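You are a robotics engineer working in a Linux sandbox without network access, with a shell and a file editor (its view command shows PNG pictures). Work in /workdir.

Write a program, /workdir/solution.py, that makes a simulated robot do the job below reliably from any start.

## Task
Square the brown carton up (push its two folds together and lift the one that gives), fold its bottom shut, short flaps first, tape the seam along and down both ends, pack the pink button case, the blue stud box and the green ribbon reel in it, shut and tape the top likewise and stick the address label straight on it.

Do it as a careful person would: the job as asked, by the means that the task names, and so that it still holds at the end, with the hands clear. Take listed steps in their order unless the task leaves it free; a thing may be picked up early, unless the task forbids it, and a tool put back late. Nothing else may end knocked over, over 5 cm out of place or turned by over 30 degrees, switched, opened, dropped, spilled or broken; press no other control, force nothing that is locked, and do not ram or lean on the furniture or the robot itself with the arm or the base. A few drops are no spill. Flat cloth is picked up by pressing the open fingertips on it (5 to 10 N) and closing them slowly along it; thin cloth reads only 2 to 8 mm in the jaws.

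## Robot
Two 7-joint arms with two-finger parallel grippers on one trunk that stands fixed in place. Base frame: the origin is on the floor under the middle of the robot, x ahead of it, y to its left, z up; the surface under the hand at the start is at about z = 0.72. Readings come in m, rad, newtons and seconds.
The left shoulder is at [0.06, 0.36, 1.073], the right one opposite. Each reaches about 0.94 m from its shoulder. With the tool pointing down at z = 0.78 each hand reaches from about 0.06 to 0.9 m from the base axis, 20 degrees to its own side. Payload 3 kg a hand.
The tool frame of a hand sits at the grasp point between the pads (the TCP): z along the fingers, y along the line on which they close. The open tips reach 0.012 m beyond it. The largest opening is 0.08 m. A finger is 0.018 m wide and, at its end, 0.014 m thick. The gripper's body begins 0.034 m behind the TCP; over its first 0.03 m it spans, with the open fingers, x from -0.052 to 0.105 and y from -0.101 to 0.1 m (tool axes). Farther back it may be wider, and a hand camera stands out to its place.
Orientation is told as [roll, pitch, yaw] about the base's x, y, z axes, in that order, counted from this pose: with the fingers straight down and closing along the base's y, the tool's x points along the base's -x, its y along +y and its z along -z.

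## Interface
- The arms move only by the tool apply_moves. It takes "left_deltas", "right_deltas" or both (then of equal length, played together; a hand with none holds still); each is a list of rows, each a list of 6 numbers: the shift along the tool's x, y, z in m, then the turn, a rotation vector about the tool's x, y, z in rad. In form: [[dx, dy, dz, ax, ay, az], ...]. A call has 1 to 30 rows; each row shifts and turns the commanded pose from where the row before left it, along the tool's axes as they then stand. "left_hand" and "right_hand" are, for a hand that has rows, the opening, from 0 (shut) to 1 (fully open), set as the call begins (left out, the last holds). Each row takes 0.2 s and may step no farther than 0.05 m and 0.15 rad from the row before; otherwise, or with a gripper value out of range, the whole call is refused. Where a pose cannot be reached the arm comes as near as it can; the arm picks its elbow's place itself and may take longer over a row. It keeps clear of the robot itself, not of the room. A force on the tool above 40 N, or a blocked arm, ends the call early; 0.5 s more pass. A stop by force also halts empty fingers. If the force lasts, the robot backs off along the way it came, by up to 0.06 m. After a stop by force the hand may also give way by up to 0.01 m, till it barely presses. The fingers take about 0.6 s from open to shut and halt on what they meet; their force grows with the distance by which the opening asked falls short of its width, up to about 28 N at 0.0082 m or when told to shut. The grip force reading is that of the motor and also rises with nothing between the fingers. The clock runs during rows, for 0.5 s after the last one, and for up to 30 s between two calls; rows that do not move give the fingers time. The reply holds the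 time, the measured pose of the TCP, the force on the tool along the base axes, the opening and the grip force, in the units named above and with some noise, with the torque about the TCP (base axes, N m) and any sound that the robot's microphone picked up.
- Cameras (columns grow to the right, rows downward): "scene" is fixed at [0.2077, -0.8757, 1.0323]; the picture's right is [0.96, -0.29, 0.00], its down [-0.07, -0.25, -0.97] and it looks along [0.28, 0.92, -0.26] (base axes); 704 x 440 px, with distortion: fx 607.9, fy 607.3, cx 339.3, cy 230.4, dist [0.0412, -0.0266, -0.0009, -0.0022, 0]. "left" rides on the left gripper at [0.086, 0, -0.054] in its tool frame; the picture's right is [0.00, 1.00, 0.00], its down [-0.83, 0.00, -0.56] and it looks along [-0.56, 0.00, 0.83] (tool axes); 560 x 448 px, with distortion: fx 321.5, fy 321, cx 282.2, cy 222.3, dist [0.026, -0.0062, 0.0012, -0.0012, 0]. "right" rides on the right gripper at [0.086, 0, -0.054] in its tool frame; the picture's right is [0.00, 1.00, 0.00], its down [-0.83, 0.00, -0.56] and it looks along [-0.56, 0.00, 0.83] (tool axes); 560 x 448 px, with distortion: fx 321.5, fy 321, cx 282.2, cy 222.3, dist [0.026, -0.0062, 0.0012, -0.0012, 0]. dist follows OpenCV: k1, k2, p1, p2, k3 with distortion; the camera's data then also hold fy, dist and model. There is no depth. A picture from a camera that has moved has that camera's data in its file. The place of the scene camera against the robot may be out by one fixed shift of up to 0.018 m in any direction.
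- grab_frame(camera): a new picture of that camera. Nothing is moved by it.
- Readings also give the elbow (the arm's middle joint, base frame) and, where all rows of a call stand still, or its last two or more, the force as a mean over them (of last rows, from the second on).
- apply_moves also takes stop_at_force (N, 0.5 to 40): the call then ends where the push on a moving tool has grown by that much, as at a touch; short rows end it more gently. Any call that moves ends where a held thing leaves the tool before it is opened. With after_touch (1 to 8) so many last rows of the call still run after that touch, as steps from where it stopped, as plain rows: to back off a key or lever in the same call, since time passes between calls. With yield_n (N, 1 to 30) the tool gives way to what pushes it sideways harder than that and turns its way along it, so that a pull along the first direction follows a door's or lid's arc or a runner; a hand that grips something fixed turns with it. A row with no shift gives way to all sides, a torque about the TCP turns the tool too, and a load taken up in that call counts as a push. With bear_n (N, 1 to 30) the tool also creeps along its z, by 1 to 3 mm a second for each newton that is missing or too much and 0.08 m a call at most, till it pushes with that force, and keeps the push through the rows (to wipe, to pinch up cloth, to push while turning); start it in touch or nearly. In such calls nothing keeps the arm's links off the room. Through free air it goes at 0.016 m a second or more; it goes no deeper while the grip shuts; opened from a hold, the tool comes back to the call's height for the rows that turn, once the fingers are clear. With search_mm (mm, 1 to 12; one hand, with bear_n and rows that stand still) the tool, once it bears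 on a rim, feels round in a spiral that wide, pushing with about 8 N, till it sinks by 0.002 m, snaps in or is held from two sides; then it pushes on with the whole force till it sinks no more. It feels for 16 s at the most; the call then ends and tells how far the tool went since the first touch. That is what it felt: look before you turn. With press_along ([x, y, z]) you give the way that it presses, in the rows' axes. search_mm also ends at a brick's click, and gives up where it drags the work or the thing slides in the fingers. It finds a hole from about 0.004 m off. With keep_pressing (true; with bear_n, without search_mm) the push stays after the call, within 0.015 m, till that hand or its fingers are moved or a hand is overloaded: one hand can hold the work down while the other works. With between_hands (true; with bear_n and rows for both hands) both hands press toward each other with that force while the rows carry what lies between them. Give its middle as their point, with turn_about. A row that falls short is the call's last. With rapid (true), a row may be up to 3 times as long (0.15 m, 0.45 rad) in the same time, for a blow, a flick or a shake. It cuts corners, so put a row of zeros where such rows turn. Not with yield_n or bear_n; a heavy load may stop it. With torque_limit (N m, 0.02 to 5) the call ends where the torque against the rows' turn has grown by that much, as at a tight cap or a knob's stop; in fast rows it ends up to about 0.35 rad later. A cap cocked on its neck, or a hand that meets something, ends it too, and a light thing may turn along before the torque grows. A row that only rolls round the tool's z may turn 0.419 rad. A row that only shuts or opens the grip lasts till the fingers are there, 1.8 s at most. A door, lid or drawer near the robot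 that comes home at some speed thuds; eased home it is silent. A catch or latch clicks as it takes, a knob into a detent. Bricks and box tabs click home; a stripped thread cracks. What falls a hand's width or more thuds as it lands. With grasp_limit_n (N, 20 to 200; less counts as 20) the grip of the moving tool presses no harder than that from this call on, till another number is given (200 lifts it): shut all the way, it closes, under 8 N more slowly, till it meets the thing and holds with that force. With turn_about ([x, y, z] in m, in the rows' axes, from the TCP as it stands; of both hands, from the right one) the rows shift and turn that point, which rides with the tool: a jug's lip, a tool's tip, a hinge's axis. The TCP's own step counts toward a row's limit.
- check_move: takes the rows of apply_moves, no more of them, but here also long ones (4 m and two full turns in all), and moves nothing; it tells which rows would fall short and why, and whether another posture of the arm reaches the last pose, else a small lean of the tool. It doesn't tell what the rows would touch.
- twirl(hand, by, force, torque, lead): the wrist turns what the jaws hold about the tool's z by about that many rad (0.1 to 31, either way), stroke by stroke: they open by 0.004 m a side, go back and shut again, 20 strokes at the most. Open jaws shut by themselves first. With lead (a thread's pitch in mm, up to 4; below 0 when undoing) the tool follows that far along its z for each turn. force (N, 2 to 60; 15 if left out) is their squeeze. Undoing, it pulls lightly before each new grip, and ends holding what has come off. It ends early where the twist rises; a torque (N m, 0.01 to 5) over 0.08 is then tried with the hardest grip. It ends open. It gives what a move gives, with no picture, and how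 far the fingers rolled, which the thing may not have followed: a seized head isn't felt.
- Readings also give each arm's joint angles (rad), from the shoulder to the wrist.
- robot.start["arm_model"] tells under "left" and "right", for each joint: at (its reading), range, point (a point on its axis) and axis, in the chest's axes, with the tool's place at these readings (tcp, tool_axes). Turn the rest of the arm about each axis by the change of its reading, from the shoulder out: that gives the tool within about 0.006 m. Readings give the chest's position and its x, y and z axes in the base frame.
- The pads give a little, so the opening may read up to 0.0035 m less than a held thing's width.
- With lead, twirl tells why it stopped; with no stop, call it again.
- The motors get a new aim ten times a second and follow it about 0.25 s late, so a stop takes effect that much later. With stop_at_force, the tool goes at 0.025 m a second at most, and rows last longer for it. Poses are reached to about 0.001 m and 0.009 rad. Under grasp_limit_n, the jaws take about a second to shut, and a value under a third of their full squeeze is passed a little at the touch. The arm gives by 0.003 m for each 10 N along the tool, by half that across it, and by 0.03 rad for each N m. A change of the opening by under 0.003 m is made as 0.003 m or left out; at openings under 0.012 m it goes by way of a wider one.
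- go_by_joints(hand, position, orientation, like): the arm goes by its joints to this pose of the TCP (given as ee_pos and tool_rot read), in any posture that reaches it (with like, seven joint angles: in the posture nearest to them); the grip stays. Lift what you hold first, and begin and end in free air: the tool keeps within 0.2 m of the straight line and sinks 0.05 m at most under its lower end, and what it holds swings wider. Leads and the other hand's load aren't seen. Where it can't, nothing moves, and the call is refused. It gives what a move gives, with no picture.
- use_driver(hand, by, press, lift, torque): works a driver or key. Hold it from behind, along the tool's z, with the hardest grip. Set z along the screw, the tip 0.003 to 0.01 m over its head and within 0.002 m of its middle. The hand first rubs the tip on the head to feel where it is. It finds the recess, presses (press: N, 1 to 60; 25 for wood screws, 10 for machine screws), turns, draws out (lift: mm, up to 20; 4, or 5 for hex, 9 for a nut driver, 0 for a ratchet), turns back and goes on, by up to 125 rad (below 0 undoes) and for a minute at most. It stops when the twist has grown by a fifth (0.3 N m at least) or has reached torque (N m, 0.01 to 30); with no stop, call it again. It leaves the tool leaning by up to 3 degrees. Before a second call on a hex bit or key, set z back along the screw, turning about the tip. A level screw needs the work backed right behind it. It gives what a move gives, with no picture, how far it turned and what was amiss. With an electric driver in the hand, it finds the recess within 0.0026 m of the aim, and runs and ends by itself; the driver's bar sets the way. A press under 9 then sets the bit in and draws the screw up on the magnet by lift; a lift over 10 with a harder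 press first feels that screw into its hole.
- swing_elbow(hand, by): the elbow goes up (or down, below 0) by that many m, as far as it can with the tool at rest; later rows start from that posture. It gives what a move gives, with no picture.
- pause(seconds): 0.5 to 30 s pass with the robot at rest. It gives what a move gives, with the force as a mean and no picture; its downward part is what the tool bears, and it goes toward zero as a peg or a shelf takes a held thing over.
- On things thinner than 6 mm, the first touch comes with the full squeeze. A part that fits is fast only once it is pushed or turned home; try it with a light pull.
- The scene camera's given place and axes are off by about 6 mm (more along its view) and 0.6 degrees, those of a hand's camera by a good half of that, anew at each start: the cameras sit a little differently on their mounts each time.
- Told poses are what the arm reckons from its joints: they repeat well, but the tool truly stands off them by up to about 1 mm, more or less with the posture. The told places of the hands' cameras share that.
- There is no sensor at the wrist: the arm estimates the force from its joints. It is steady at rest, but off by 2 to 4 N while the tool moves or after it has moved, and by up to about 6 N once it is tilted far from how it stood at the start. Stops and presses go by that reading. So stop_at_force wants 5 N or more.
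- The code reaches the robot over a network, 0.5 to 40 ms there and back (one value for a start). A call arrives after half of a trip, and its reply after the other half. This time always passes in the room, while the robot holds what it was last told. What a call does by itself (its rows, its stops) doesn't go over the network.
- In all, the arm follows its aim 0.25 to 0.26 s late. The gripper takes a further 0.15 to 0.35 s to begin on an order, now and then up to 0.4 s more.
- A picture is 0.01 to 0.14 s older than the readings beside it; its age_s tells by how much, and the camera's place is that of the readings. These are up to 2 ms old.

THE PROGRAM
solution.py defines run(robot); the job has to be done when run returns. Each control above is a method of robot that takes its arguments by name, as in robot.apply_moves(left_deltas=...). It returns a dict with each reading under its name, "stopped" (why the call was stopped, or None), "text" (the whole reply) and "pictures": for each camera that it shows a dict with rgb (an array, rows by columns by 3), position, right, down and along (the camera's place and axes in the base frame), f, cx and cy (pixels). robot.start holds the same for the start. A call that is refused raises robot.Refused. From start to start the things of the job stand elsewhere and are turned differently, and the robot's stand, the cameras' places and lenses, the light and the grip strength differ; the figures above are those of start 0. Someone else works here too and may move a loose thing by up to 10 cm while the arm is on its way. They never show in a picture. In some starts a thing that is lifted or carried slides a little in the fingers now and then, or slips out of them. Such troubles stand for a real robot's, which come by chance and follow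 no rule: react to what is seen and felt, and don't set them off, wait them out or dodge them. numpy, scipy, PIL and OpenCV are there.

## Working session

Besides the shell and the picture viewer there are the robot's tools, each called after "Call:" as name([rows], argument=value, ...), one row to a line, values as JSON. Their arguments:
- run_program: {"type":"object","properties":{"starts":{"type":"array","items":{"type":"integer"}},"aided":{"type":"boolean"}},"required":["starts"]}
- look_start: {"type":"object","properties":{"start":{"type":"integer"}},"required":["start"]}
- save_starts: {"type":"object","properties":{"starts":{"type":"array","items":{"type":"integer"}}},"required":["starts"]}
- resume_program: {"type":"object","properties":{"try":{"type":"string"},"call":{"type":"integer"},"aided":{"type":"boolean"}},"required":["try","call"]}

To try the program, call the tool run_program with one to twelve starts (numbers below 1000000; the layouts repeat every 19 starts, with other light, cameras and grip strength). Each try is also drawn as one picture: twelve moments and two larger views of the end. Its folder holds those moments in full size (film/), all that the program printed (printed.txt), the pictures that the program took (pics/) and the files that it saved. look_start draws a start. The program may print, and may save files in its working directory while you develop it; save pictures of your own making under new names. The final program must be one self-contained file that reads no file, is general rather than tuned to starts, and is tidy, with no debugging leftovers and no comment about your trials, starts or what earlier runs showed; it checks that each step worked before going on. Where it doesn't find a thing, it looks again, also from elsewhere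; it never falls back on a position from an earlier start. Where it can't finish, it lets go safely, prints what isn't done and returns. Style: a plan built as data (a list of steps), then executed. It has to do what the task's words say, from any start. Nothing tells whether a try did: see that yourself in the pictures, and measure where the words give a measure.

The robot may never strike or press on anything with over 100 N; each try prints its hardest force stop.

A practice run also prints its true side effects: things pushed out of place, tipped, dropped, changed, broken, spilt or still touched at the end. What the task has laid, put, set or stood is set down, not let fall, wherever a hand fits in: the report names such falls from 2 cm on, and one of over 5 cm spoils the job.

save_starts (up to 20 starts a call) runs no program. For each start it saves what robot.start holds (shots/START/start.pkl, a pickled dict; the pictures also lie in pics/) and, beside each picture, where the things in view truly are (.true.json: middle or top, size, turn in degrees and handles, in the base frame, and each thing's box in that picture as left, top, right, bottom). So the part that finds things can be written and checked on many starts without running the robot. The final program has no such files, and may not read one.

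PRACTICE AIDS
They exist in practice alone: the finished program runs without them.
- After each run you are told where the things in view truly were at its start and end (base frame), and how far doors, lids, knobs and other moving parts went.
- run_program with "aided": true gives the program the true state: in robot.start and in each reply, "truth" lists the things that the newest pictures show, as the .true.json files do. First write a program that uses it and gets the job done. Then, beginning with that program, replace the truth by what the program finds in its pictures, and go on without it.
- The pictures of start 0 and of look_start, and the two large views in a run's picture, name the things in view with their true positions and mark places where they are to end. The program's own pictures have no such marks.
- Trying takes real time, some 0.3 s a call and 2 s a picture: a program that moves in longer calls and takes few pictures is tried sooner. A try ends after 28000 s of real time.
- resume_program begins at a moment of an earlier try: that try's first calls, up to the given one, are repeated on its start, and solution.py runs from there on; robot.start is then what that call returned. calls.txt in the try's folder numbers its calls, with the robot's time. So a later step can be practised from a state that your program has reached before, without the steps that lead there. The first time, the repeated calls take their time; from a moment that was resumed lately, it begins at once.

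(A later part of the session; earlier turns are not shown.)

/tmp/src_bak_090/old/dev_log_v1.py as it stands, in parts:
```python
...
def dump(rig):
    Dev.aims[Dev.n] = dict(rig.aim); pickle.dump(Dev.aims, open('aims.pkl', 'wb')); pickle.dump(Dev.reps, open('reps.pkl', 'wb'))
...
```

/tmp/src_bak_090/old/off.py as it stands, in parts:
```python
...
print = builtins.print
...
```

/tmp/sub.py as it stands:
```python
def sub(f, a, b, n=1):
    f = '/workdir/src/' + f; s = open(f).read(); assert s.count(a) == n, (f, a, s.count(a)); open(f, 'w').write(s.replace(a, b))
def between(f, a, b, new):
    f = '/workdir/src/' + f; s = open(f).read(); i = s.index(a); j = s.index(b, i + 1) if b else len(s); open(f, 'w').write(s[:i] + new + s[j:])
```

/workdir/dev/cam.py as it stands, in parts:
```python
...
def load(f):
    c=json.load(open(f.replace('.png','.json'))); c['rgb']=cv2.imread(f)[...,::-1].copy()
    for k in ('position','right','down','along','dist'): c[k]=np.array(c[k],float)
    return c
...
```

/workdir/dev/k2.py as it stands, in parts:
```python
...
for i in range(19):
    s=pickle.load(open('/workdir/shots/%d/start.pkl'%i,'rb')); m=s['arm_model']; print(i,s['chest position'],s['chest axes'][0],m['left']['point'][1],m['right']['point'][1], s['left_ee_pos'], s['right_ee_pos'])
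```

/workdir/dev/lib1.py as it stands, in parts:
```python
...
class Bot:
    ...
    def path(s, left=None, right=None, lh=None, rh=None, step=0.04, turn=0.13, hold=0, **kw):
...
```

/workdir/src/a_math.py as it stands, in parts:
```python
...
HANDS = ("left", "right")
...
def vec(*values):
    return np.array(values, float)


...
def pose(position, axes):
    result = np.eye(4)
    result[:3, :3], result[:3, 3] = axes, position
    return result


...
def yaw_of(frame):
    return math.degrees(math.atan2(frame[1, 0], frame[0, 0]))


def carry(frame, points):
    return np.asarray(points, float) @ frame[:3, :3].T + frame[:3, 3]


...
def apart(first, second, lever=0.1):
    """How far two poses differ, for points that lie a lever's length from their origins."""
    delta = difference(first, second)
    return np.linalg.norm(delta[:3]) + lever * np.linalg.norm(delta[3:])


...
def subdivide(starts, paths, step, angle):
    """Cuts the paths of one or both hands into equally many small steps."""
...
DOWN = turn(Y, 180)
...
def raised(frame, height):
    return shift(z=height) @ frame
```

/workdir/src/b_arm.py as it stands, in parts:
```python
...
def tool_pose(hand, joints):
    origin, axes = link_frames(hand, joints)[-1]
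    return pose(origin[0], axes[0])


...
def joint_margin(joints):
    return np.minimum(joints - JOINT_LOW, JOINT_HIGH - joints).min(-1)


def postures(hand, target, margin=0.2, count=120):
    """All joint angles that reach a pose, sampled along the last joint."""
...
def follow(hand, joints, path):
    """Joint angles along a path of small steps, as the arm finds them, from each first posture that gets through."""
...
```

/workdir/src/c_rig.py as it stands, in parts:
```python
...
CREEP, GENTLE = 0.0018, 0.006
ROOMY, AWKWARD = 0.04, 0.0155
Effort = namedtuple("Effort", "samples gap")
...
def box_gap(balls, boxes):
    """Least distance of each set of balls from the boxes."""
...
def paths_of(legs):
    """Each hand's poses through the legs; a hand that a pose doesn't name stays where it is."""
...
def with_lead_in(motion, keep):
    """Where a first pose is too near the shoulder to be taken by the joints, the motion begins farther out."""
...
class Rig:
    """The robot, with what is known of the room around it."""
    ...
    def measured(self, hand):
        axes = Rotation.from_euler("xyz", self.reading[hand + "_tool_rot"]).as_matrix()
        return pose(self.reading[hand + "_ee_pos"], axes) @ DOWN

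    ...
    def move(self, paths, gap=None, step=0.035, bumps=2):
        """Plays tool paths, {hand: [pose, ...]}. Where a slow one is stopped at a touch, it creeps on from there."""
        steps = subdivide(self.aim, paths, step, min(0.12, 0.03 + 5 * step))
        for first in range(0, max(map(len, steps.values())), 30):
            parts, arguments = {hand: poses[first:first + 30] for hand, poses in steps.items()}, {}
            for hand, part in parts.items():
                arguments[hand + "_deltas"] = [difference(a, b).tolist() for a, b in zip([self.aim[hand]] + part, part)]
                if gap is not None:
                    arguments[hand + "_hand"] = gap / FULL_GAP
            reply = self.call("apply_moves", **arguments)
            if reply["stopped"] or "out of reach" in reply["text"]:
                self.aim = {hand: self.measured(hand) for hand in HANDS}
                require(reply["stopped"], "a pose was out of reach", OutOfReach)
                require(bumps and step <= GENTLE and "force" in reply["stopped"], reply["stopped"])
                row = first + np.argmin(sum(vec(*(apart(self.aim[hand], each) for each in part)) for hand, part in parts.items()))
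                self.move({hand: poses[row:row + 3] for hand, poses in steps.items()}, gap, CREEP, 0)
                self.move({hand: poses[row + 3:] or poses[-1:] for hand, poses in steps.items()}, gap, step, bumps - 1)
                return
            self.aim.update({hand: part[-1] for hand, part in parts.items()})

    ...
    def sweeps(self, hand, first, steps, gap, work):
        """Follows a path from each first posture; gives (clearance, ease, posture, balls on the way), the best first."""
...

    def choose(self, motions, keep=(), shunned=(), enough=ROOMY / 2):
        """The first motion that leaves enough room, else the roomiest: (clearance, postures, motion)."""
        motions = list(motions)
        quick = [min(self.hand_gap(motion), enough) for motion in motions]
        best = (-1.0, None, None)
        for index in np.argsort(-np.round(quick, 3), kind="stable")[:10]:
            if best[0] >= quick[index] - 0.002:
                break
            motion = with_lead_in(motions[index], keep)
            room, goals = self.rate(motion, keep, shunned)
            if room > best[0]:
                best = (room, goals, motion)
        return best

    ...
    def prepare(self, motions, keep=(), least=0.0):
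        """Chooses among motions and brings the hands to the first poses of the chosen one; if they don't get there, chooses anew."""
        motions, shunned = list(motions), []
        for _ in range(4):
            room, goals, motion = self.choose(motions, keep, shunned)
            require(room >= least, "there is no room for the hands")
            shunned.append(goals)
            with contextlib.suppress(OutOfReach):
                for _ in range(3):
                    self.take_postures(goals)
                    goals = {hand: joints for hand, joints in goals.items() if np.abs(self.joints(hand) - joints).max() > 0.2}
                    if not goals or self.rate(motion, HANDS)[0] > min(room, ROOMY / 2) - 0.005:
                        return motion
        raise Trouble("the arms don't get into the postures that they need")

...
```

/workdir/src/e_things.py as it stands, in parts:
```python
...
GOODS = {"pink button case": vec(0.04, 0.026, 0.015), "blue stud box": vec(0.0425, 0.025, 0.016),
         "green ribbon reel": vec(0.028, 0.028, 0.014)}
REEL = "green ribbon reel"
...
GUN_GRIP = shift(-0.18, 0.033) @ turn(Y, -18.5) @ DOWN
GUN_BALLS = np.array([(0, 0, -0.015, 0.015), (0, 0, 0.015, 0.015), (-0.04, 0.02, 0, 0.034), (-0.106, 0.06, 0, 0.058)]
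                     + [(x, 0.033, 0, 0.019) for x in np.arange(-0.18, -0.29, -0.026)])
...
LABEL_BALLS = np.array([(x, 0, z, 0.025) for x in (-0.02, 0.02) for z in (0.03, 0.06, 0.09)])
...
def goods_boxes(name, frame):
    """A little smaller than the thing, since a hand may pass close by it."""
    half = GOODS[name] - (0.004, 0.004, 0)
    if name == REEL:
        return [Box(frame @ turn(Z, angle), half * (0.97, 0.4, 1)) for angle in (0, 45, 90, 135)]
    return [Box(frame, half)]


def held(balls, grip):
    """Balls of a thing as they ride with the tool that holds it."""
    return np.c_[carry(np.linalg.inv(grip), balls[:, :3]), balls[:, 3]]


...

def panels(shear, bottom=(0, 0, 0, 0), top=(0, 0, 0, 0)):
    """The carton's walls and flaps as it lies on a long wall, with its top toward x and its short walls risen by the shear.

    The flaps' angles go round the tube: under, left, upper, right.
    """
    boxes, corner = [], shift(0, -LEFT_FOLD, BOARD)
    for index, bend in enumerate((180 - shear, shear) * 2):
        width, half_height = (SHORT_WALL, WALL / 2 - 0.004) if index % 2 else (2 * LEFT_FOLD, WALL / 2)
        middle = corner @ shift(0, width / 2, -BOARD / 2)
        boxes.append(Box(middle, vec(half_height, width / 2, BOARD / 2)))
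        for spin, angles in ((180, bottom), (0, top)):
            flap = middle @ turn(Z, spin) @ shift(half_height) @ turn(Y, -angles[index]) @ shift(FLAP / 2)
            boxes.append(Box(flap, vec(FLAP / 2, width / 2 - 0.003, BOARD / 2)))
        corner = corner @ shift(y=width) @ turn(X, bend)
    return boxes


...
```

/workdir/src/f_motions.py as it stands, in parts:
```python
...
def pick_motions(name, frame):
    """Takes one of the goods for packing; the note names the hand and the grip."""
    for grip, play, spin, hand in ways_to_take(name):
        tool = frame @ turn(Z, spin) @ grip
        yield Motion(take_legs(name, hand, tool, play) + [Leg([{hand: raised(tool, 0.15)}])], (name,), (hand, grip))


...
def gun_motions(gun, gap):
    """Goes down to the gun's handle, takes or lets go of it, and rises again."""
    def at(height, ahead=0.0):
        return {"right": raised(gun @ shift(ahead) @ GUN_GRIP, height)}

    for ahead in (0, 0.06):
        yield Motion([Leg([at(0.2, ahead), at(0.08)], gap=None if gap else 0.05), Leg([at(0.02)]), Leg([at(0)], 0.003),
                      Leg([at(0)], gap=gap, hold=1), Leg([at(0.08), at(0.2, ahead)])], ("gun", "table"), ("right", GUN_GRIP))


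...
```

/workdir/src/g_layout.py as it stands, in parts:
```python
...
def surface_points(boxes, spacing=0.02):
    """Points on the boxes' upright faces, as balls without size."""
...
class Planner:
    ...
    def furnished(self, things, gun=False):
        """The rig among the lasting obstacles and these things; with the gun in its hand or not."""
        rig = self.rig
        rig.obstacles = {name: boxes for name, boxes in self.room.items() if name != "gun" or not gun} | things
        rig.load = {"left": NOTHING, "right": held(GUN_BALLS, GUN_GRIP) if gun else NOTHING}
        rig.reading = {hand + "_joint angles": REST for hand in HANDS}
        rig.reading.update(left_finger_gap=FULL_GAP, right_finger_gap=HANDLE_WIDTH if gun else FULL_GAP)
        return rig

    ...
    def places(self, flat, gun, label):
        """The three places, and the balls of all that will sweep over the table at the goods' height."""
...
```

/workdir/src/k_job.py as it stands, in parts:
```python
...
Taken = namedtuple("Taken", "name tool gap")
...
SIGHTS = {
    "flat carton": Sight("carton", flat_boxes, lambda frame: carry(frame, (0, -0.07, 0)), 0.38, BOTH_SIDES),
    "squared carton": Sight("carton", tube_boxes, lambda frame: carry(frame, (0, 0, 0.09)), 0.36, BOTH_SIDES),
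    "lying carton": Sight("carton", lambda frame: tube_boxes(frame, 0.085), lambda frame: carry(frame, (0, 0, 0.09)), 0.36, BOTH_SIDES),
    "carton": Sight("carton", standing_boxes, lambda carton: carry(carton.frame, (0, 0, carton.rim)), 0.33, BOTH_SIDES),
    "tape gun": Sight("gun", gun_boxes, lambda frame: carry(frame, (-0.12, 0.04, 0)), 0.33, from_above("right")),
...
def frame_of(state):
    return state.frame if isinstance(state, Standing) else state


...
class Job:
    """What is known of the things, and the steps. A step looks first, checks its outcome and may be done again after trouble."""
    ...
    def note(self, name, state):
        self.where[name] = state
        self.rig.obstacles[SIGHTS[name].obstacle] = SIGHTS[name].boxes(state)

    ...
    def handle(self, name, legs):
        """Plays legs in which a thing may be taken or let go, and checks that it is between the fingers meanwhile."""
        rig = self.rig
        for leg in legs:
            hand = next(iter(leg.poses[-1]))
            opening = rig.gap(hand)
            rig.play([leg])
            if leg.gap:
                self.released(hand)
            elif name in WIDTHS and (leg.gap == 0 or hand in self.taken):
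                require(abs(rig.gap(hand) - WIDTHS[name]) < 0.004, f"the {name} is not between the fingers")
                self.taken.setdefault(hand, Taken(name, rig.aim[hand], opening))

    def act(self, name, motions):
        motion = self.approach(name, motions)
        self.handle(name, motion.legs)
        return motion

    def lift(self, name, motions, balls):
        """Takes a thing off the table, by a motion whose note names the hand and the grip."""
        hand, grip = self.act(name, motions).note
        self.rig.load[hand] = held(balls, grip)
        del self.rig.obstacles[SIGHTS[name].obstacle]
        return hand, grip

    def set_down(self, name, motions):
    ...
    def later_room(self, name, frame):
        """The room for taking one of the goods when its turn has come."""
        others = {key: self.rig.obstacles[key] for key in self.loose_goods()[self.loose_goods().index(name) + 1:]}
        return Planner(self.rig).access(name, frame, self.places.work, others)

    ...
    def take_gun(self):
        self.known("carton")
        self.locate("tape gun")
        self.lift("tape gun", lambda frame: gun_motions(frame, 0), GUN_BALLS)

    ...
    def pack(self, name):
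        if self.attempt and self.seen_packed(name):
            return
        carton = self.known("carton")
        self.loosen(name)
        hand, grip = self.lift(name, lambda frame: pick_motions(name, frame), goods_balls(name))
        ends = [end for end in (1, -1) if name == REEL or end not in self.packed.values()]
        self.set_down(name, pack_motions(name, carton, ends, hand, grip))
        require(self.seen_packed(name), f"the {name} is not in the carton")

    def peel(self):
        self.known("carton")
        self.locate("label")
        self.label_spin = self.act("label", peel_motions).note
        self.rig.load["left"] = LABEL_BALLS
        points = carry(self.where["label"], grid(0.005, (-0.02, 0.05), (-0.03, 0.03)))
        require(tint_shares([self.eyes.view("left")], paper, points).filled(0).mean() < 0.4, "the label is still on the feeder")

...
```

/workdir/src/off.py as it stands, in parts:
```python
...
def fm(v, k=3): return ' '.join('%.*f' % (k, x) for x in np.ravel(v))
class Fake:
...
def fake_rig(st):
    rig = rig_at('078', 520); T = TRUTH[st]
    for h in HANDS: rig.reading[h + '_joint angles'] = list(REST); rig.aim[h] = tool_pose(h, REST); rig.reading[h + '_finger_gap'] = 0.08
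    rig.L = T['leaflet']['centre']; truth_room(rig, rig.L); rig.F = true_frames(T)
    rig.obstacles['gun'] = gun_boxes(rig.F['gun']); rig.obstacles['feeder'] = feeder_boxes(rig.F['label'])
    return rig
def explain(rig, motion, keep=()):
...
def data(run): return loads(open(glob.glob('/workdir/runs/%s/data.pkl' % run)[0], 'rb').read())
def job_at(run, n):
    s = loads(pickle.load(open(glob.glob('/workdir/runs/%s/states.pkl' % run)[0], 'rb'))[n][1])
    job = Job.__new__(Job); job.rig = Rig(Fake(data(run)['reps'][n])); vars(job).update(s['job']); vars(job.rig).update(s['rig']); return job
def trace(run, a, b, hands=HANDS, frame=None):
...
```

```bash
cd /workdir; cat src/y_log.py | sed -n 1,138p
```

```text
# ======================= development harness
import sys, pickle, glob, re, time, builtins, traceback, io
np.set_printoptions(precision=4, suppress=True, linewidth=160)
_LOG = open("log.txt", "w")
def print(*a):
    _LOG.write(" ".join(str(x) for x in a) + "\n"); _LOG.flush()
    if str(a[0]).startswith(("Could", "Not done", "The carton", "Traceback")): builtins.print(*a)
def fm(v, k=3): return ' '.join('%.*f' % (k, x) for x in np.ravel(v))
class Dev:
    n = 0; loud = False; reps = {}; looks = []; truths = {}; last = {}; L = None; spent = {}
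_call, _move, _prepare, _travel, _picture = Rig.call, Rig.move, Rig.prepare, Rig.travel, Rig.picture
def call(self, control, **a):
    t0 = time.time()
    try: rep = _call(self, control, **a); Dev.spent[control] = Dev.spent.get(control, 0) + time.time() - t0
    except Trouble as e: print('   REFUSED', Dev.n, str(e)[18:70], a.get('hand'), a.get('like') and fm(a['like'], 2)); raise
    Dev.n += 1
    Dev.reps[Dev.n] = {k: v for k, v in self.reading.items() if k not in ('pictures', 'arm_model', 'text', 'truth')} | dict(control=control, aim=dict(self.aim))
    if control == 'grab_frame':
        T = {t['name']: t for t in rep.get('truth', []) or []}; Dev.truths[Dev.n] = T
        for p in rep['pictures'].values(): p['truth'] = T; p['n'] = Dev.n
        for n, t in T.items():
            if 'centre' in t and 'now' not in t:
                o = Dev.last.get(n)
                if o and np.abs(vec(*t['centre']) - o['centre']).max() > 0.004 and ('carton' not in n) and n != 'rubber pad' and not any(len(l) for l in self.load.values()): print('   (%d %s %s %s -> %s %s t%s)' % (Dev.n, n, fm(o['centre']), o['yaw'], fm(t['centre']), t['yaw'], t['tilt']))
                Dev.last[n] = t
    extra = [l for l in rep['text'].split('\n') if l and 'so far' not in l and not re.match(r'(t|left_|right_|chest|left joints|right joints|truth)[^:]*: [-\[\d]', l) and not l.startswith(('stopped', 'taken', 'heard'))]
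    if rep.get('stopped') and 'stop_at_force' not in a: print('   STOP', Dev.n, rep['stopped'][:200])
    if control != 'grab_frame' and extra: print('   TEXT', Dev.n, [l[:150] for l in extra])
    heard = [s for s in str(rep.get('heard', '')).replace(' ', '').split(',') if s and s != 'rip']
    if heard: print('   heard', Dev.n, heard)
    return rep
def move(self, paths, *a, **k):
    n = max(map(len, paths.values()))
    if Dev.loud and PEEK and n > 1 and k.get('step', a[1] if len(a) > 1 else 1) < 0.015:
        for i in range(n): move(self, {h: p[min(i, len(p) - 1):][:1] for h, p in paths.items()}, *a, **k)
        return
    r = _move(self, paths, *a, **k)
    for h in paths:
        e = (self.measured(h) - self.aim[h])[:3, 3] * 1000
        if Dev.loud or np.linalg.norm(e) > 9 or np.linalg.norm(self.force(h)) > 25:
            print(f"   [{Dev.n}] {h[0]} p={fm(self.measured(h)[:3,3])} e={fm(e,1)} F={fm(self.force(h),1)} g={self.gap(h)}" + (f" q={fm(self.joints(h),2)}" if joint_margin(self.joints(h)) < 0.1 else ''))
    if Dev.loud and PEEK and k.get('step', a[1] if len(a) > 1 else 1) < 0.015:
        T = self.picture(PEEK)['truth']; w = [t['now'] if 'back' not in n else 180 - t['now'] for n, t in T.items() if n.endswith('wall')]; c = T.get('brown carton')
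        print('      wall', w[:1], c and (fm(c['centre']), c['yaw'], c['tilt']), [fm(t['centre']) for n, t in T.items() if n.endswith('back wall')])
    return r
_choose = Rig.choose
def choose(self, *a, **k):
    r = _choose(self, *a, **k); Dev.room = r[0]; return r
def prepare(self, *a, **k):
    try: return _prepare(self, *a, **k)
    finally:
        if Dev.room < 0.012 or Dev.loud: print('   room', Dev.n, '%.0f' % (1000 * Dev.room))
def travel(self, hand, route):
    _travel(self, hand, route); d = np.abs(self.joints(hand) - route[-1]).max()
    if d > 0.2: print('   travel', Dev.n, hand, len(route), 'off %.2f' % d)
Rig.call, Rig.move, Rig.prepare, Rig.travel, Rig.choose = call, move, prepare, travel, choose
_view, _recognise, _discover, _tape_shares, _place_inside, _is_gone = Eyes.view, recognise, discover, tape_shares, place_inside, is_gone
def view(self, hand):
    v = _view(self, hand); v.n = Dev.n; return v
def truth_of(name, views, guess):
    T = {}
    for v in views: T.update(Dev.truths.get(v.n, {}))
    try: return t_state(name, T, guess), T
    except Exception: return None, T
def offs(a, b, name=''):
    d = np.linalg.inv(frame_of(a)) @ frame_of(b); return fm(d[:2, 3] * 1000, 0) + ('' if name == REEL else ' %.1f' % yaw_of(d))
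_find_fit = find_fit
def find_fit(*a, **k): Dev.fit = _find_fit(*a, **k); return Dev.fit
def recognise(name, views, guess, **k):
    r = _recognise(name, views, guess, **k); f = Dev.fit; s, T = truth_of(name, views, guess); kind = 'confirm' if sys._getframe(1).f_code.co_name == 'approach' else 'find'
    Dev.looks.append((kind, name, [v.n for v in views], guess, s, f))
    if name == 'held gun' and 'red tape gun' in T: t = T['red tape gun']; print('   gun truth', t['centre'], t['yaw'], t['tilt'], 'fit', fm(carry(f.frame, (-0.1415, 0, -0.0505))))
    bad = s is not None and r[1] is not None and apart(frame_of(s), f.frame, 0 if name == REEL else 0.1) > 0.005
    if kind == 'find' and (r[1] is not None or len(Dev.rivals) < 2) or kind == 'confirm' and not same_place(name, guess, r[1]) or bad:
        print('   %s %d %s s%.2f/%.2f off %s' % (kind, Dev.n, name.split()[0], f.support, f.score, offs(guess, f.frame, name)), fm(f.angles, 0), 'NONE' if r[1] is None else '', ('ERR ' + offs(s, f.frame, name)) if bad else '')
    return r
_dab = Job.dab
def dab(self, *a):
    n = Dev.n; _dab(self, *a)
    if Dev.n - n != 2 or 'rip' not in self.rig.sounds: print('   DAB', Dev.n, fm(a[2]), (Dev.n - n) // 2, self.rig.sounds, self.rig.reading['right_gripper_force'], self.rig.gap('right'))
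Job.dab = dab
_identify = Job.identify
def identify(self, guesses): Dev.rivals = guesses; return _identify(self, guesses)
def discover(name, views, table):
    f = _discover(name, views, table); s = None if name == 'leaflet' else truth_of(name, views, f)[0]
    if f is None or Dev.step or s is not None and apart(s, f, 0 if name == REEL else 0.1) > 0.004: print('   discover', name, None if f is None else fm(f[:2, 3]), '' if s is None or f is None else 'err ' + offs(s, f))
    return f
def tape_shares(*a): r = _tape_shares(*a); print('   tape', Dev.n, fm(r, 2)); return r
def place_inside(*a): r = _place_inside(*a); print('   inside', Dev.n, r and fm(r)); return r
def is_gone(name, *a):
    r = _is_gone(name, *a)
    if r: print('   GONE', Dev.n, name)
    return r
Eyes.view, Job.identify = view, identify
class _P(pickle.Pickler):
    def persistent_id(self, o):
        if isinstance(o, tuple) and hasattr(o, '_fields'): return (type(o).__name__, tuple(o))
        if isinstance(o, Rig): return ('rig', ())
class _U(pickle.Unpickler):
    def persistent_load(self, i): return Dev.rig if i[0] == 'rig' else globals()[i[0]](*i[1])
def dumps(o): f = io.BytesIO(); _P(f).dump(o); return f.getvalue()
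def loads(b): return _U(io.BytesIO(b)).load()
def snapshot(job, index):
    return dumps(dict(index=index, job={k: v for k, v in vars(job).items() if k not in ('rig', 'eyes', 'views')}, eyes={k: v for k, v in vars(job.eyes).items() if k != 'rig'},
                      rig={k: getattr(job.rig, k) for k in ('aim', 'load', 'obstacles')}))
def run(robot):
    job = Job(robot); Dev.rig = job.rig; states = {}; first = 0; t0 = time.time()
    if RESUME:
        here = robot.start['t']
        for f in sorted(glob.glob('/workdir/runs/%s*/states.pkl' % RESUME)):
            old = pickle.load(open(f, 'rb'))
            for n, (t, b) in old.items():
                if abs(t - here) < 0.3 and np.abs(loads(b)['rig']['aim']['left'][:3, 3] - robot.start['left_ee_pos']).max() < 0.02:
                    s = loads(b); first = s['index']; Dev.n = n; vars(job).update(s['job']); vars(job.eyes).update(s['eyes']); vars(job.rig).update(s['rig']); states = {k: v for k, v in old.items() if k < n}
        print('resumed', Dev.n, first)
        if job.gun_rest is None: job.gun_rest = job.where['tape gun']; job.eyes.errors = pickle.load(open('/tmp/off/cal_%s.pkl' % RESUME, 'rb'))
    def logged(index, step):
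        def action(job, *a):
            print('== %d @%d t=%.0f (%.0fs) %s' % (index, Dev.n, job.rig.reading['t'], time.time() - t0, step.title))
            if Dev.step != index: states[Dev.n] = (job.rig.reading['t'], snapshot(job, index)); pickle.dump(states, open('states.pkl', 'wb'))
            Dev.step = index; Dev.loud = index in LOUD
            if index >= STOP: raise SystemExit
            r = step.action(job, *a)
            if index == 0: print('   places', ' | '.join('%s %.0f' % (fm(f[:2, 3]), yaw_of(f)) for f in job.places), 'clutter', [fm(b.frame[:2, 3], 2) + ' ' + fm(b.half[:2], 2) for b in job.rig.obstacles['clutter']])
            if SCENE: job.rig.picture('scene')
            return r
        return step._replace(action=action)
    Dev.step = None
    try:
        if 'experiment' in globals(): experiment(job)
        else: execute(job, [logged(i, s) for i, s in enumerate(PLAN)][first:])
    except SystemExit: pass
    except Exception: print(traceback.format_exc())
    finally:
        print('== end @%d t=%.0f (%.0fs) cpu %.0f' % (Dev.n, job.rig.reading['t'], time.time() - t0, time.process_time()), {k: round(v) for k, v in Dev.spent.items()})
        open('data.pkl', 'wb').write(dumps(dict(reps=Dev.reps, looks=Dev.looks, truths=Dev.truths)))
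```

```bash
cd /workdir; exec 2>&1; python3 - <<'E'
exec(open('/tmp/sub.py').read())
sub('off.py',"job = Job.__new__(Job); job.rig = Rig(Fake(data(run)['reps'][n])); vars(job).update(s['job']); vars(job.rig).update(s['rig']); return job","job = Job(Fake(data(run)['reps'][n])); vars(job).update(s['job']); vars(job.rig).update(s['rig']); vars(job.eyes).update(s['eyes']); return job")
E
cat > /tmp/a.py <<'E'
exec(open('/workdir/src/off.py').read())
for n in (36,54,396):
    job=job_at('103_start40',n); rig=job.rig
    print(n,{k:(fm(frame_of(v)[:3,3]),round(yaw_of(frame_of(v)))) for k,v in job.where.items()})
    print(job.where.get('carton') and job.where['carton'][1:])
    f=job.where[REEL]
    col=np.vstack([surface_points(goods_boxes(REEL, raised(f, lift)), 0.01) for lift in (0.045, 0.075, 0.105, 0.135)])
    print('headroom',{k:round(float(box_gap(col,b)),3) for k,b in rig.obstacles.items() if b})
    r,g,m=rig.choose(pick_motions(REEL,f),enough=0.012); print('room',r,explain(rig,m), m and m.note[0])
    if n<300:
        print('later',job.later_room(REEL,f))
print(fm(job.eyes.table[:3,3]), job.places.work[:3,3])
S=pickle.load(open('/workdir/runs/103_start36/states.pkl','rb')); print(sorted(S))
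E
python3 /tmp/a.py
```

```text
36 {'label': ('0.551 0.105 0.795', -5), 'tape gun': ('0.587 -0.470 0.749', 14), 'flat carton': ('0.419 -0.117 0.720', -3), 'pink button case': ('0.354 0.129 0.735', -8), 'blue stud box': ('0.460 0.069 0.736', 95), 'green ribbon reel': ('0.580 -0.076 0.734', -5)}
None
headroom {'stand': 0.387, 'table': 0.045, 'wall': 0.231, 'leaflet': 0.045, 'clutter': 0.496, 'feeder': 0.094, 'gun': 0.3, 'carton': 0.037, 'pink button case': 0.239, 'blue stud box': 0.122, 'green ribbon reel': 0.017}
room 0.013698338978559425 13 l:feeder b41 @52%; 22 l:leaflet b49 @58% left
later -0.0036344486521149282
54 {'label': ('0.551 0.105 0.795', -5), 'tape gun': ('0.587 -0.470 0.749', 14), 'flat carton': ('0.419 -0.117 0.720', -3), 'pink button case': ('0.354 0.129 0.735', -8), 'blue stud box': ('0.460 0.069 0.736', 95), 'green ribbon reel': ('0.715 0.118 0.734', -8)}
None
headroom {'stand': 0.521, 'table': 0.045, 'wall': 0.096, 'leaflet': 0.104, 'clutter': 0.699, 'feeder': 0.053, 'gun': 0.53, 'carton': 0.199, 'pink button case': 0.3, 'blue stud box': 0.213, 'green ribbon reel': 0.017}
room 0.013945170154078451 13 l:feeder b47 @52%; 20 l:wall b54 @0% left
later 0.013945170154078451
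396 {'label': ('0.551 0.105 0.795', -5), 'tape gun': ('0.589 -0.471 0.749', 14), 'flat carton': ('0.357 -0.080 0.720', 3), 'pink button case': ('0.354 0.129 0.735', -8), 'blue stud box': ('0.400 0.133 0.736', 93), 'green ribbon reel': ('0.715 0.118 0.734', -8), 'squared carton': ('0.359 -0.110 0.720', 3), 'carton': ('0.398 -0.170 0.720', -21), 'lying carton': ('0.442 -0.163 0.720', 0)}
(0.099, array([ 0.2146, -0.0805]), array([-59.3941, -58.9371]))
headroom {'stand': 0.521, 'table': 0.045, 'wall': 0.096, 'leaflet': 0.104, 'clutter': 0.699, 'feeder': 0.053, 'carton': 0.255, 'green ribbon reel': 0.017, 'gun': 0.529}
room 0.013945170154078451 13 l:feeder b47 @52%; 20 l:wall b54 @0% left
0.255 0.195 0.720 [ 0.4    -0.1628  0.72  ]
[0, 36, 98, 123, 152, 176, 195, 214]
```

```bash
cd /workdir; exec 2>&1; python3 - <<'E'
exec(open('/tmp/sub.py').read())
sub('c_rig.py','''    def choose(self, motions, keep=(), shunned=(), enough=ROOMY / 2):
        """The first motion that leaves enough room, else the roomiest: (clearance, postures, motion)."""''',
'''    def choose(self, motions, keep=(), shunned=(), enough=ROOMY / 2, bearable=-1.0):
        """The first motion that leaves enough room, else the roomiest: (clearance, postures, motion).

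        After ten motions it makes do with the best so far, if that one's room is bearable.
        """''')
sub('c_rig.py','''        for index in np.argsort(-np.round(quick, 3), kind="stable")[:10]:
            if best[0] >= quick[index] - 0.002:
                break''','''        for rank, index in enumerate(np.argsort(-np.round(quick, 3), kind="stable")):
            if best[0] >= quick[index] - 0.002 or rank >= 10 and best[0] >= bearable:
                break''')
sub('c_rig.py','room, goals, motion = self.choose(motions, keep, shunned)','room, goals, motion = self.choose(motions, keep, shunned, bearable=SNUG)')
sub('c_rig.py','ROOMY, AWKWARD = 0.04, 0.0155','ROOMY, AWKWARD, SNUG = 0.04, 0.0155, 0.012')
sub('g_layout.py','enough=0.012)','enough=SNUG)')
sub('k_job.py','enough=0.012)','enough=SNUG)')
sub('k_job.py','''                self.taken.setdefault(hand, Taken(name, rig.aim[hand], opening))
''','''                if hand not in self.taken:
                    self.taken[hand] = Taken(name, rig.aim[hand], opening)
                    rig.load[hand] = load_balls(name, np.linalg.inv(self.where[name]) @ rig.aim[hand])
''')
sub('k_job.py','''    def lift(self, name, motions, balls):
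        """Takes a thing off the table, by a motion whose note names the hand and the grip."""
        hand, grip = self.act(name, motions).note
        self.rig.load[hand] = held(balls, grip)
        del self.rig.obstacles[SIGHTS[name].obstacle]
        return hand, grip
''','''    def lift(self, name, motions):
        """Takes a thing off the table; gives the note of the motion that did it."""
        note = self.act(name, motions).note
        del self.rig.obstacles[SIGHTS[name].obstacle]
        return note
''')
sub('k_job.py','gun_motions(frame, 0), GUN_BALLS)','gun_motions(frame, 0))')
sub('k_job.py','pick_motions(name, frame), goods_balls(name))','pick_motions(name, frame))')
sub('k_job.py','''        self.rig.load["left"] = LABEL_BALLS
''','')
sub('f_motions.py','''("gun", "table"), ("right", GUN_GRIP))''','''("gun", "table"))''')
between('e_things.py','def held(balls, grip):','def panels(','''def load_balls(name, grip):
    """Balls of a thing as they ride with the tool that holds it by the grip; the label hangs from the fingers."""
    if name == "label":
        return LABEL_BALLS
    balls = GUN_BALLS if name == "tape gun" else goods_balls(*GOODS[name])
    return np.c_[carry(np.linalg.inv(grip), balls[:, :3]), balls[:, 3]]


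def goods_balls(half_x, half_y, half_z):
    return np.array([(a * (half_x - half_z), b * (half_y - half_z), 0, half_z * 1.2) for a in (-1, 0, 1) for b in (-1, 1)])


''')
sub('g_layout.py','held(GUN_BALLS, GUN_GRIP)','load_balls("tape gun", GUN_GRIP)')
E
grep -n "held(\|goods_balls" src/*.py; sed -n '/^def load_balls/,/^def moved/p' src/e_things.py | head -24; cat /tmp/sub.py
```

```text
src/e_things.py:99:    balls = GUN_BALLS if name == "tape gun" else goods_balls(*GOODS[name])
src/e_things.py:103:def goods_balls(half_x, half_y, half_z):
src/off.py:48:    if gun: rig.load['right'] = held(GUN_BALLS, GUN_GRIP); del rig.obstacles['gun']; rig.reading['right_finger_gap'] = 0.022
def load_balls(name, grip):
    """Balls of a thing as they ride with the tool that holds it by the grip; the label hangs from the fingers."""
    if name == "label":
        return LABEL_BALLS
    balls = GUN_BALLS if name == "tape gun" else goods_balls(*GOODS[name])
    return np.c_[carry(np.linalg.inv(grip), balls[:, :3]), balls[:, 3]]


def goods_balls(half_x, half_y, half_z):
    return np.array([(a * (half_x - half_z), b * (half_y - half_z), 0, half_z * 1.2) for a in (-1, 0, 1) for b in (-1, 1)])


def panels(shear, bottom=(0, 0, 0, 0), top=(0, 0, 0, 0)):
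    """The carton's walls and flaps as it lies on a long wall, with its top toward x and its short walls risen by the shear.

    The flaps' angles go round the tube: under, left, upper, right.
    """
    boxes, corner = [], shift(0, -LEFT_FOLD, BOARD)
    for index, bend in enumerate((180 - shear, shear) * 2):
        width, half_height = (SHORT_WALL, WALL / 2 - 0.004) if index % 2 else (2 * LEFT_FOLD, WALL / 2)
        middle = corner @ shift(0, width / 2, -BOARD / 2)
        boxes.append(Box(middle, vec(half_height, width / 2, BOARD / 2)))
        for spin, angles in ((180, bottom), (0, top)):
            flap = middle @ turn(Z, spin) @ shift(half_height) @ turn(Y, -angles[index]) @ shift(FLAP / 2)
def sub(f, a, b, n=1):
    f = '/workdir/src/' + f; s = open(f).read(); assert s.count(a) == n, (f, a, s.count(a)); open(f, 'w').write(s.replace(a, b))
def between(f, a, b, new):
    f = '/workdir/src/' + f; s = open(f).read(); i = s.index(a); j = s.index(b, i + 1) if b else len(s); open(f, 'w').write(s[:i] + new + s[j:])
```

```bash
cd /workdir; exec 2>&1; cat > /tmp/a.py <<'E'
exec(open('/workdir/src/off.py').read())
job=job_at('103_start36',214); rig=job.rig
D=data('103_start36')['reps']; rig.reading.update(D[242]); rig.aim={h:rig.measured(h) for h in HANDS}
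tool=pose(D[249]['right_ee_pos'],Rotation.from_euler('xyz',D[249]['right_tool_rot']).as_matrix())@DOWN
gun=tool@np.linalg.inv(GUN_GRIP); job.note('tape gun',gun)
for m in gun_motions(gun,0):
    m=with_lead_in(m,()); p=paths_of(m.legs); st=subdivide({'right':p['right'][0]},p,0.03,0.14)['right']
    first=postures('right',p['right'][0]); print(len(first)); first=first[::max(1,len(first)//16)]
    for room,ease,q0,b in rig.sweeps('right',first,st,0.05,m.work):
        q=follow('right',q0,st)[0]
        print('%.3f %.4f'%(room,ease),fm(q0,2),'| swing %.2f total %.2f margin %.2f'%(np.abs(np.diff(q,axis=0)).max(),np.ptp(q,axis=0).max(),joint_margin(q).min()),'| low',fm(q[len(q)//2],2))
    print()
E
python3 /tmp/a.py
```

```text
37
0.044 0.0131 -2.40 1.36 1.73 2.75 -1.39 1.12 0.13 | swing 0.11 total 0.69 margin 0.20 | low -2.28 1.37 1.12 2.71 -1.99 0.90 0.26
0.044 0.0124 -2.47 1.02 1.78 2.77 -1.19 0.81 0.04 | swing 0.17 total 0.90 margin 0.18 | low -2.05 1.00 1.05 2.67 -1.93 0.54 0.44
0.039 0.0114 -2.53 0.84 1.83 2.79 -1.04 0.66 -0.05 | swing 0.38 total 1.12 margin 0.14 | low -1.79 0.74 0.88 2.63 -1.94 0.25 0.62
0.044 0.0085 -1.58 -0.77 1.18 2.76 1.29 0.95 -1.61 | swing 0.27 total 1.11 margin 0.19 | low -2.24 -0.70 2.06 2.69 1.95 0.72 -2.12
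0.039 0.0066 -0.96 -0.38 0.57 2.82 0.84 0.53 -1.34 | swing 0.39 total 1.50 margin 0.14 | low -0.74 0.37 0.41 2.55 2.11 0.04 -2.71
0.044 0.0040 1.45 0.99 -1.89 2.75 1.40 1.15 -1.66 | swing 0.14 total 0.86 margin 0.20 | low 1.07 0.95 -1.19 2.72 2.00 0.96 -2.01
0.044 0.0040 -1.18 -0.44 0.80 2.80 0.97 0.61 -1.43 | swing 0.57 total 1.45 margin 0.16 | low -0.80 0.39 0.46 2.54 2.15 0.02 -2.78
0.033 0.0067 -2.65 0.64 1.97 2.83 -0.77 0.49 -0.23 | swing 0.57 total 1.83 margin 0.11 | low -1.00 0.42 0.34 2.86 -0.37 -0.33 -0.57
0.034 0.0058 -0.74 -0.34 0.34 2.84 0.71 0.47 -1.26 | swing 0.31 total 1.46 margin 0.13 | low -0.53 0.34 0.22 2.58 2.02 0.11 -2.58
0.044 -0.0035 1.86 0.49 -2.24 2.79 1.04 0.66 -1.48 | swing 0.51 total 1.45 margin 0.09 | low 1.64 -0.76 -2.03 2.74 1.08 -0.48 -1.93
0.029 0.0065 0.74 -1.36 -1.41 2.75 -1.39 1.12 0.13 | swing 0.11 total 0.69 margin 0.20 | low 0.87 -1.37 -2.02 2.71 -1.99 0.90 0.26
0.028 0.0060 0.67 -1.02 -1.37 2.77 -1.19 0.81 0.04 | swing 0.17 total 0.90 margin 0.18 | low 1.09 -1.00 -2.09 2.67 -1.93 0.54 0.44
0.028 0.0052 0.61 -0.84 -1.31 2.79 -1.04 0.66 -0.05 | swing 0.38 total 1.12 margin 0.14 | low 1.35 -0.74 -2.26 2.63 -1.94 0.25 0.62
0.027 0.0010 0.49 -0.64 -1.17 2.83 -0.77 0.49 -0.23 | swing 0.57 total 1.77 margin 0.10 | low 2.04 -0.44 -2.65 2.87 -0.16 -0.32 -0.75
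0.015 0.0047 -2.59 0.72 1.90 2.81 -0.90 0.56 -0.14 | swing 0.72 total 2.06 margin 0.14 | low -0.71 0.42 -0.01 2.80 -0.79 -0.38 -0.18
0.015 -0.0015 -1.39 -0.56 1.00 2.78 1.12 0.73 -1.52 | swing 0.36 total 1.49 margin 0.04 | low -1.49 0.72 1.09 2.75 1.04 -0.46 -1.88
0.015 -0.0057 0.55 -0.72 -1.24 2.81 -0.90 0.56 -0.14 | swing 0.57 total 1.79 margin 0.05 | low 2.15 -0.42 -2.81 2.86 -0.38 -0.33 -0.56

69
0.044 0.0143 -2.34 0.80 1.78 2.73 -1.07 0.64 0.09 | swing 0.25 total 1.07 margin 0.23 | low -1.87 0.80 0.94 2.64 -1.93 0.33 0.56
0.044 0.0139 -2.20 1.47 1.71 2.68 -1.48 1.23 0.27 | swing 0.10 total 0.64 margin 0.22 | low -2.34 1.49 1.13 2.72 -2.02 1.01 0.21
0.044 0.0092 -2.45 0.59 1.90 2.76 -0.80 0.47 -0.09 | swing 0.54 total 1.77 margin 0.16 | low -0.88 0.41 0.19 2.84 -0.57 -0.34 -0.39
0.044 0.0085 0.86 -0.99 -1.41 2.71 -1.23 0.80 0.18 | swing 0.13 total 0.83 margin 0.26 | low 1.06 -1.04 -2.08 2.68 -1.93 0.57 0.42
0.044 0.0082 -0.54 -0.26 0.23 2.79 0.60 0.40 -1.08 | swing 0.29 total 1.57 margin 0.20 | low -0.39 0.33 0.09 2.60 1.99 0.15 -2.52
0.044 0.0073 -1.02 -0.33 0.74 2.76 0.86 0.50 -1.26 | swing 0.50 total 1.62 margin 0.22 | low -0.79 0.38 0.45 2.54 2.14 0.02 -2.76
0.044 0.0068 -0.13 -0.27 -0.21 2.81 0.35 0.35 -0.90 | swing 0.38 total 1.72 margin 0.17 | low 0.22 0.36 -0.48 2.64 1.93 0.32 -2.35
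0.044 0.0053 1.45 1.09 -1.81 2.68 1.48 1.22 -1.57 | swing 0.12 total 0.67 margin 0.24 | low 1.13 1.08 -1.21 2.73 2.04 1.07 -1.96
0.044 -0.0001 1.81 0.46 -2.09 2.73 1.07 0.63 -1.39 | swing 0.36 total 1.34 margin 0.09 | low 1.70 -0.65 -2.11 2.78 0.92 -0.41 -1.74
0.037 0.0020 0.15 -0.30 -0.55 2.82 0.09 0.33 -0.72 | swing 0.57 total 1.82 margin 0.14 | low 1.78 -0.56 -2.23 2.83 0.63 -0.35 -1.44
0.042 -0.0023 -1.42 -0.54 1.13 2.72 1.14 0.71 -1.43 | swing 0.68 total 1.50 margin 0.08 | low -1.41 0.61 0.99 2.80 0.82 -0.38 -1.63
0.027 0.0097 -2.57 0.46 2.05 2.79 -0.54 0.38 -0.27 | swing 0.40 total 1.61 margin 0.10 | low -1.12 0.44 0.51 2.87 -0.13 -0.32 -0.78
0.025 0.0038 0.51 -0.42 -1.00 2.80 -0.41 0.36 -0.36 | swing 0.38 total 1.61 margin 0.10 | low 1.97 -0.45 -2.55 2.87 0.01 -0.32 -0.90
0.025 0.0037 0.35 -0.35 -0.80 2.81 -0.16 0.33 -0.54 | swing 0.36 total 1.72 margin 0.10 | low 1.88 -0.48 -2.41 2.87 0.25 -0.32 -1.10
0.014 0.0090 -1.79 -1.51 1.35 2.68 1.66 1.61 -1.57 | swing 0.10 total 0.63 margin 0.21 | low -1.84 -1.48 1.92 2.77 2.18 1.42 -1.78
0.015 -0.0030 0.64 -0.52 -1.17 2.78 -0.67 0.42 -0.18 | swing 0.44 total 1.64 margin 0.05 | low 2.10 -0.42 -2.75 2.86 -0.30 -0.33 -0.64
```

```bash
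cd /workdir; exec 2>&1; sed -i "s/held(GUN_BALLS, GUN_GRIP)/load_balls('tape gun', GUN_GRIP)/" src/off.py; cat > /tmp/a.py <<'E'
exec(open('/workdir/src/off.py').read())
rows=[]
for d in sorted(glob.glob('/workdir/runs/10[123]_start*')):
    run=os.path.basename(d)
    try: D=data(run)['reps']
    except Exception: continue
    S=sorted(pickle.load(open(d+'/states.pkl','rb')))
    for n in sorted(D):
        if n-1 not in D or D[n]['control']!='apply_moves': continue
        for h in HANDS:
            a,b=vec(*D[n-1][h+'_joint angles']),vec(*D[n][h+'_joint angles'])
            if np.abs(a-b).max()<0.03: continue
            A,B=tool_pose(h,a),tool_pose(h,b)
            q=follow(h,a,subdivide({h:A},{h:[B]},0.02,0.1)[h])
            dev=np.abs(q[0,-1]-b).max() if len(q) else 9
            rows.append((dev,run,n,h,a,b,q[0,-1] if len(q) else a*0,D[n-1][h+'_elbow'],D[n][h+'_elbow'],np.searchsorted(S,n)-1,apart(A,B)))
pickle.dump(rows,open('/tmp/rows.pkl','wb'))
dev=np.array([r[0] for r in rows]); print(len(rows),[(t,int((dev>t).sum())) for t in (0.05,0.1,0.2,0.3,0.5,1)])
for r in sorted(rows,key=lambda r:-r[0])[:45]: print('%.2f'%r[0],r[1][:3],r[1][9:],r[2],r[3][0],'s%d'%r[9],fm(r[4],1),'>',fm(r[5],1),'el',fm(r[7],2),'>',fm(r[8],2))
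E
time python3 /tmp/a.py
```

```text
Traceback (most recent call last):
  File "/tmp/a.py", line 7, in <module>
    S=sorted(pickle.load(open(d+'/states.pkl','rb')))
                         ~~~~^^^^^^^^^^^^^^^^^^^^^^
FileNotFoundError: [Errno 2] No such file or directory: '/workdir/runs/101_start26/states.pkl'

real	0m0.390s
user	0m0.500s
sys	0m0.046s
```

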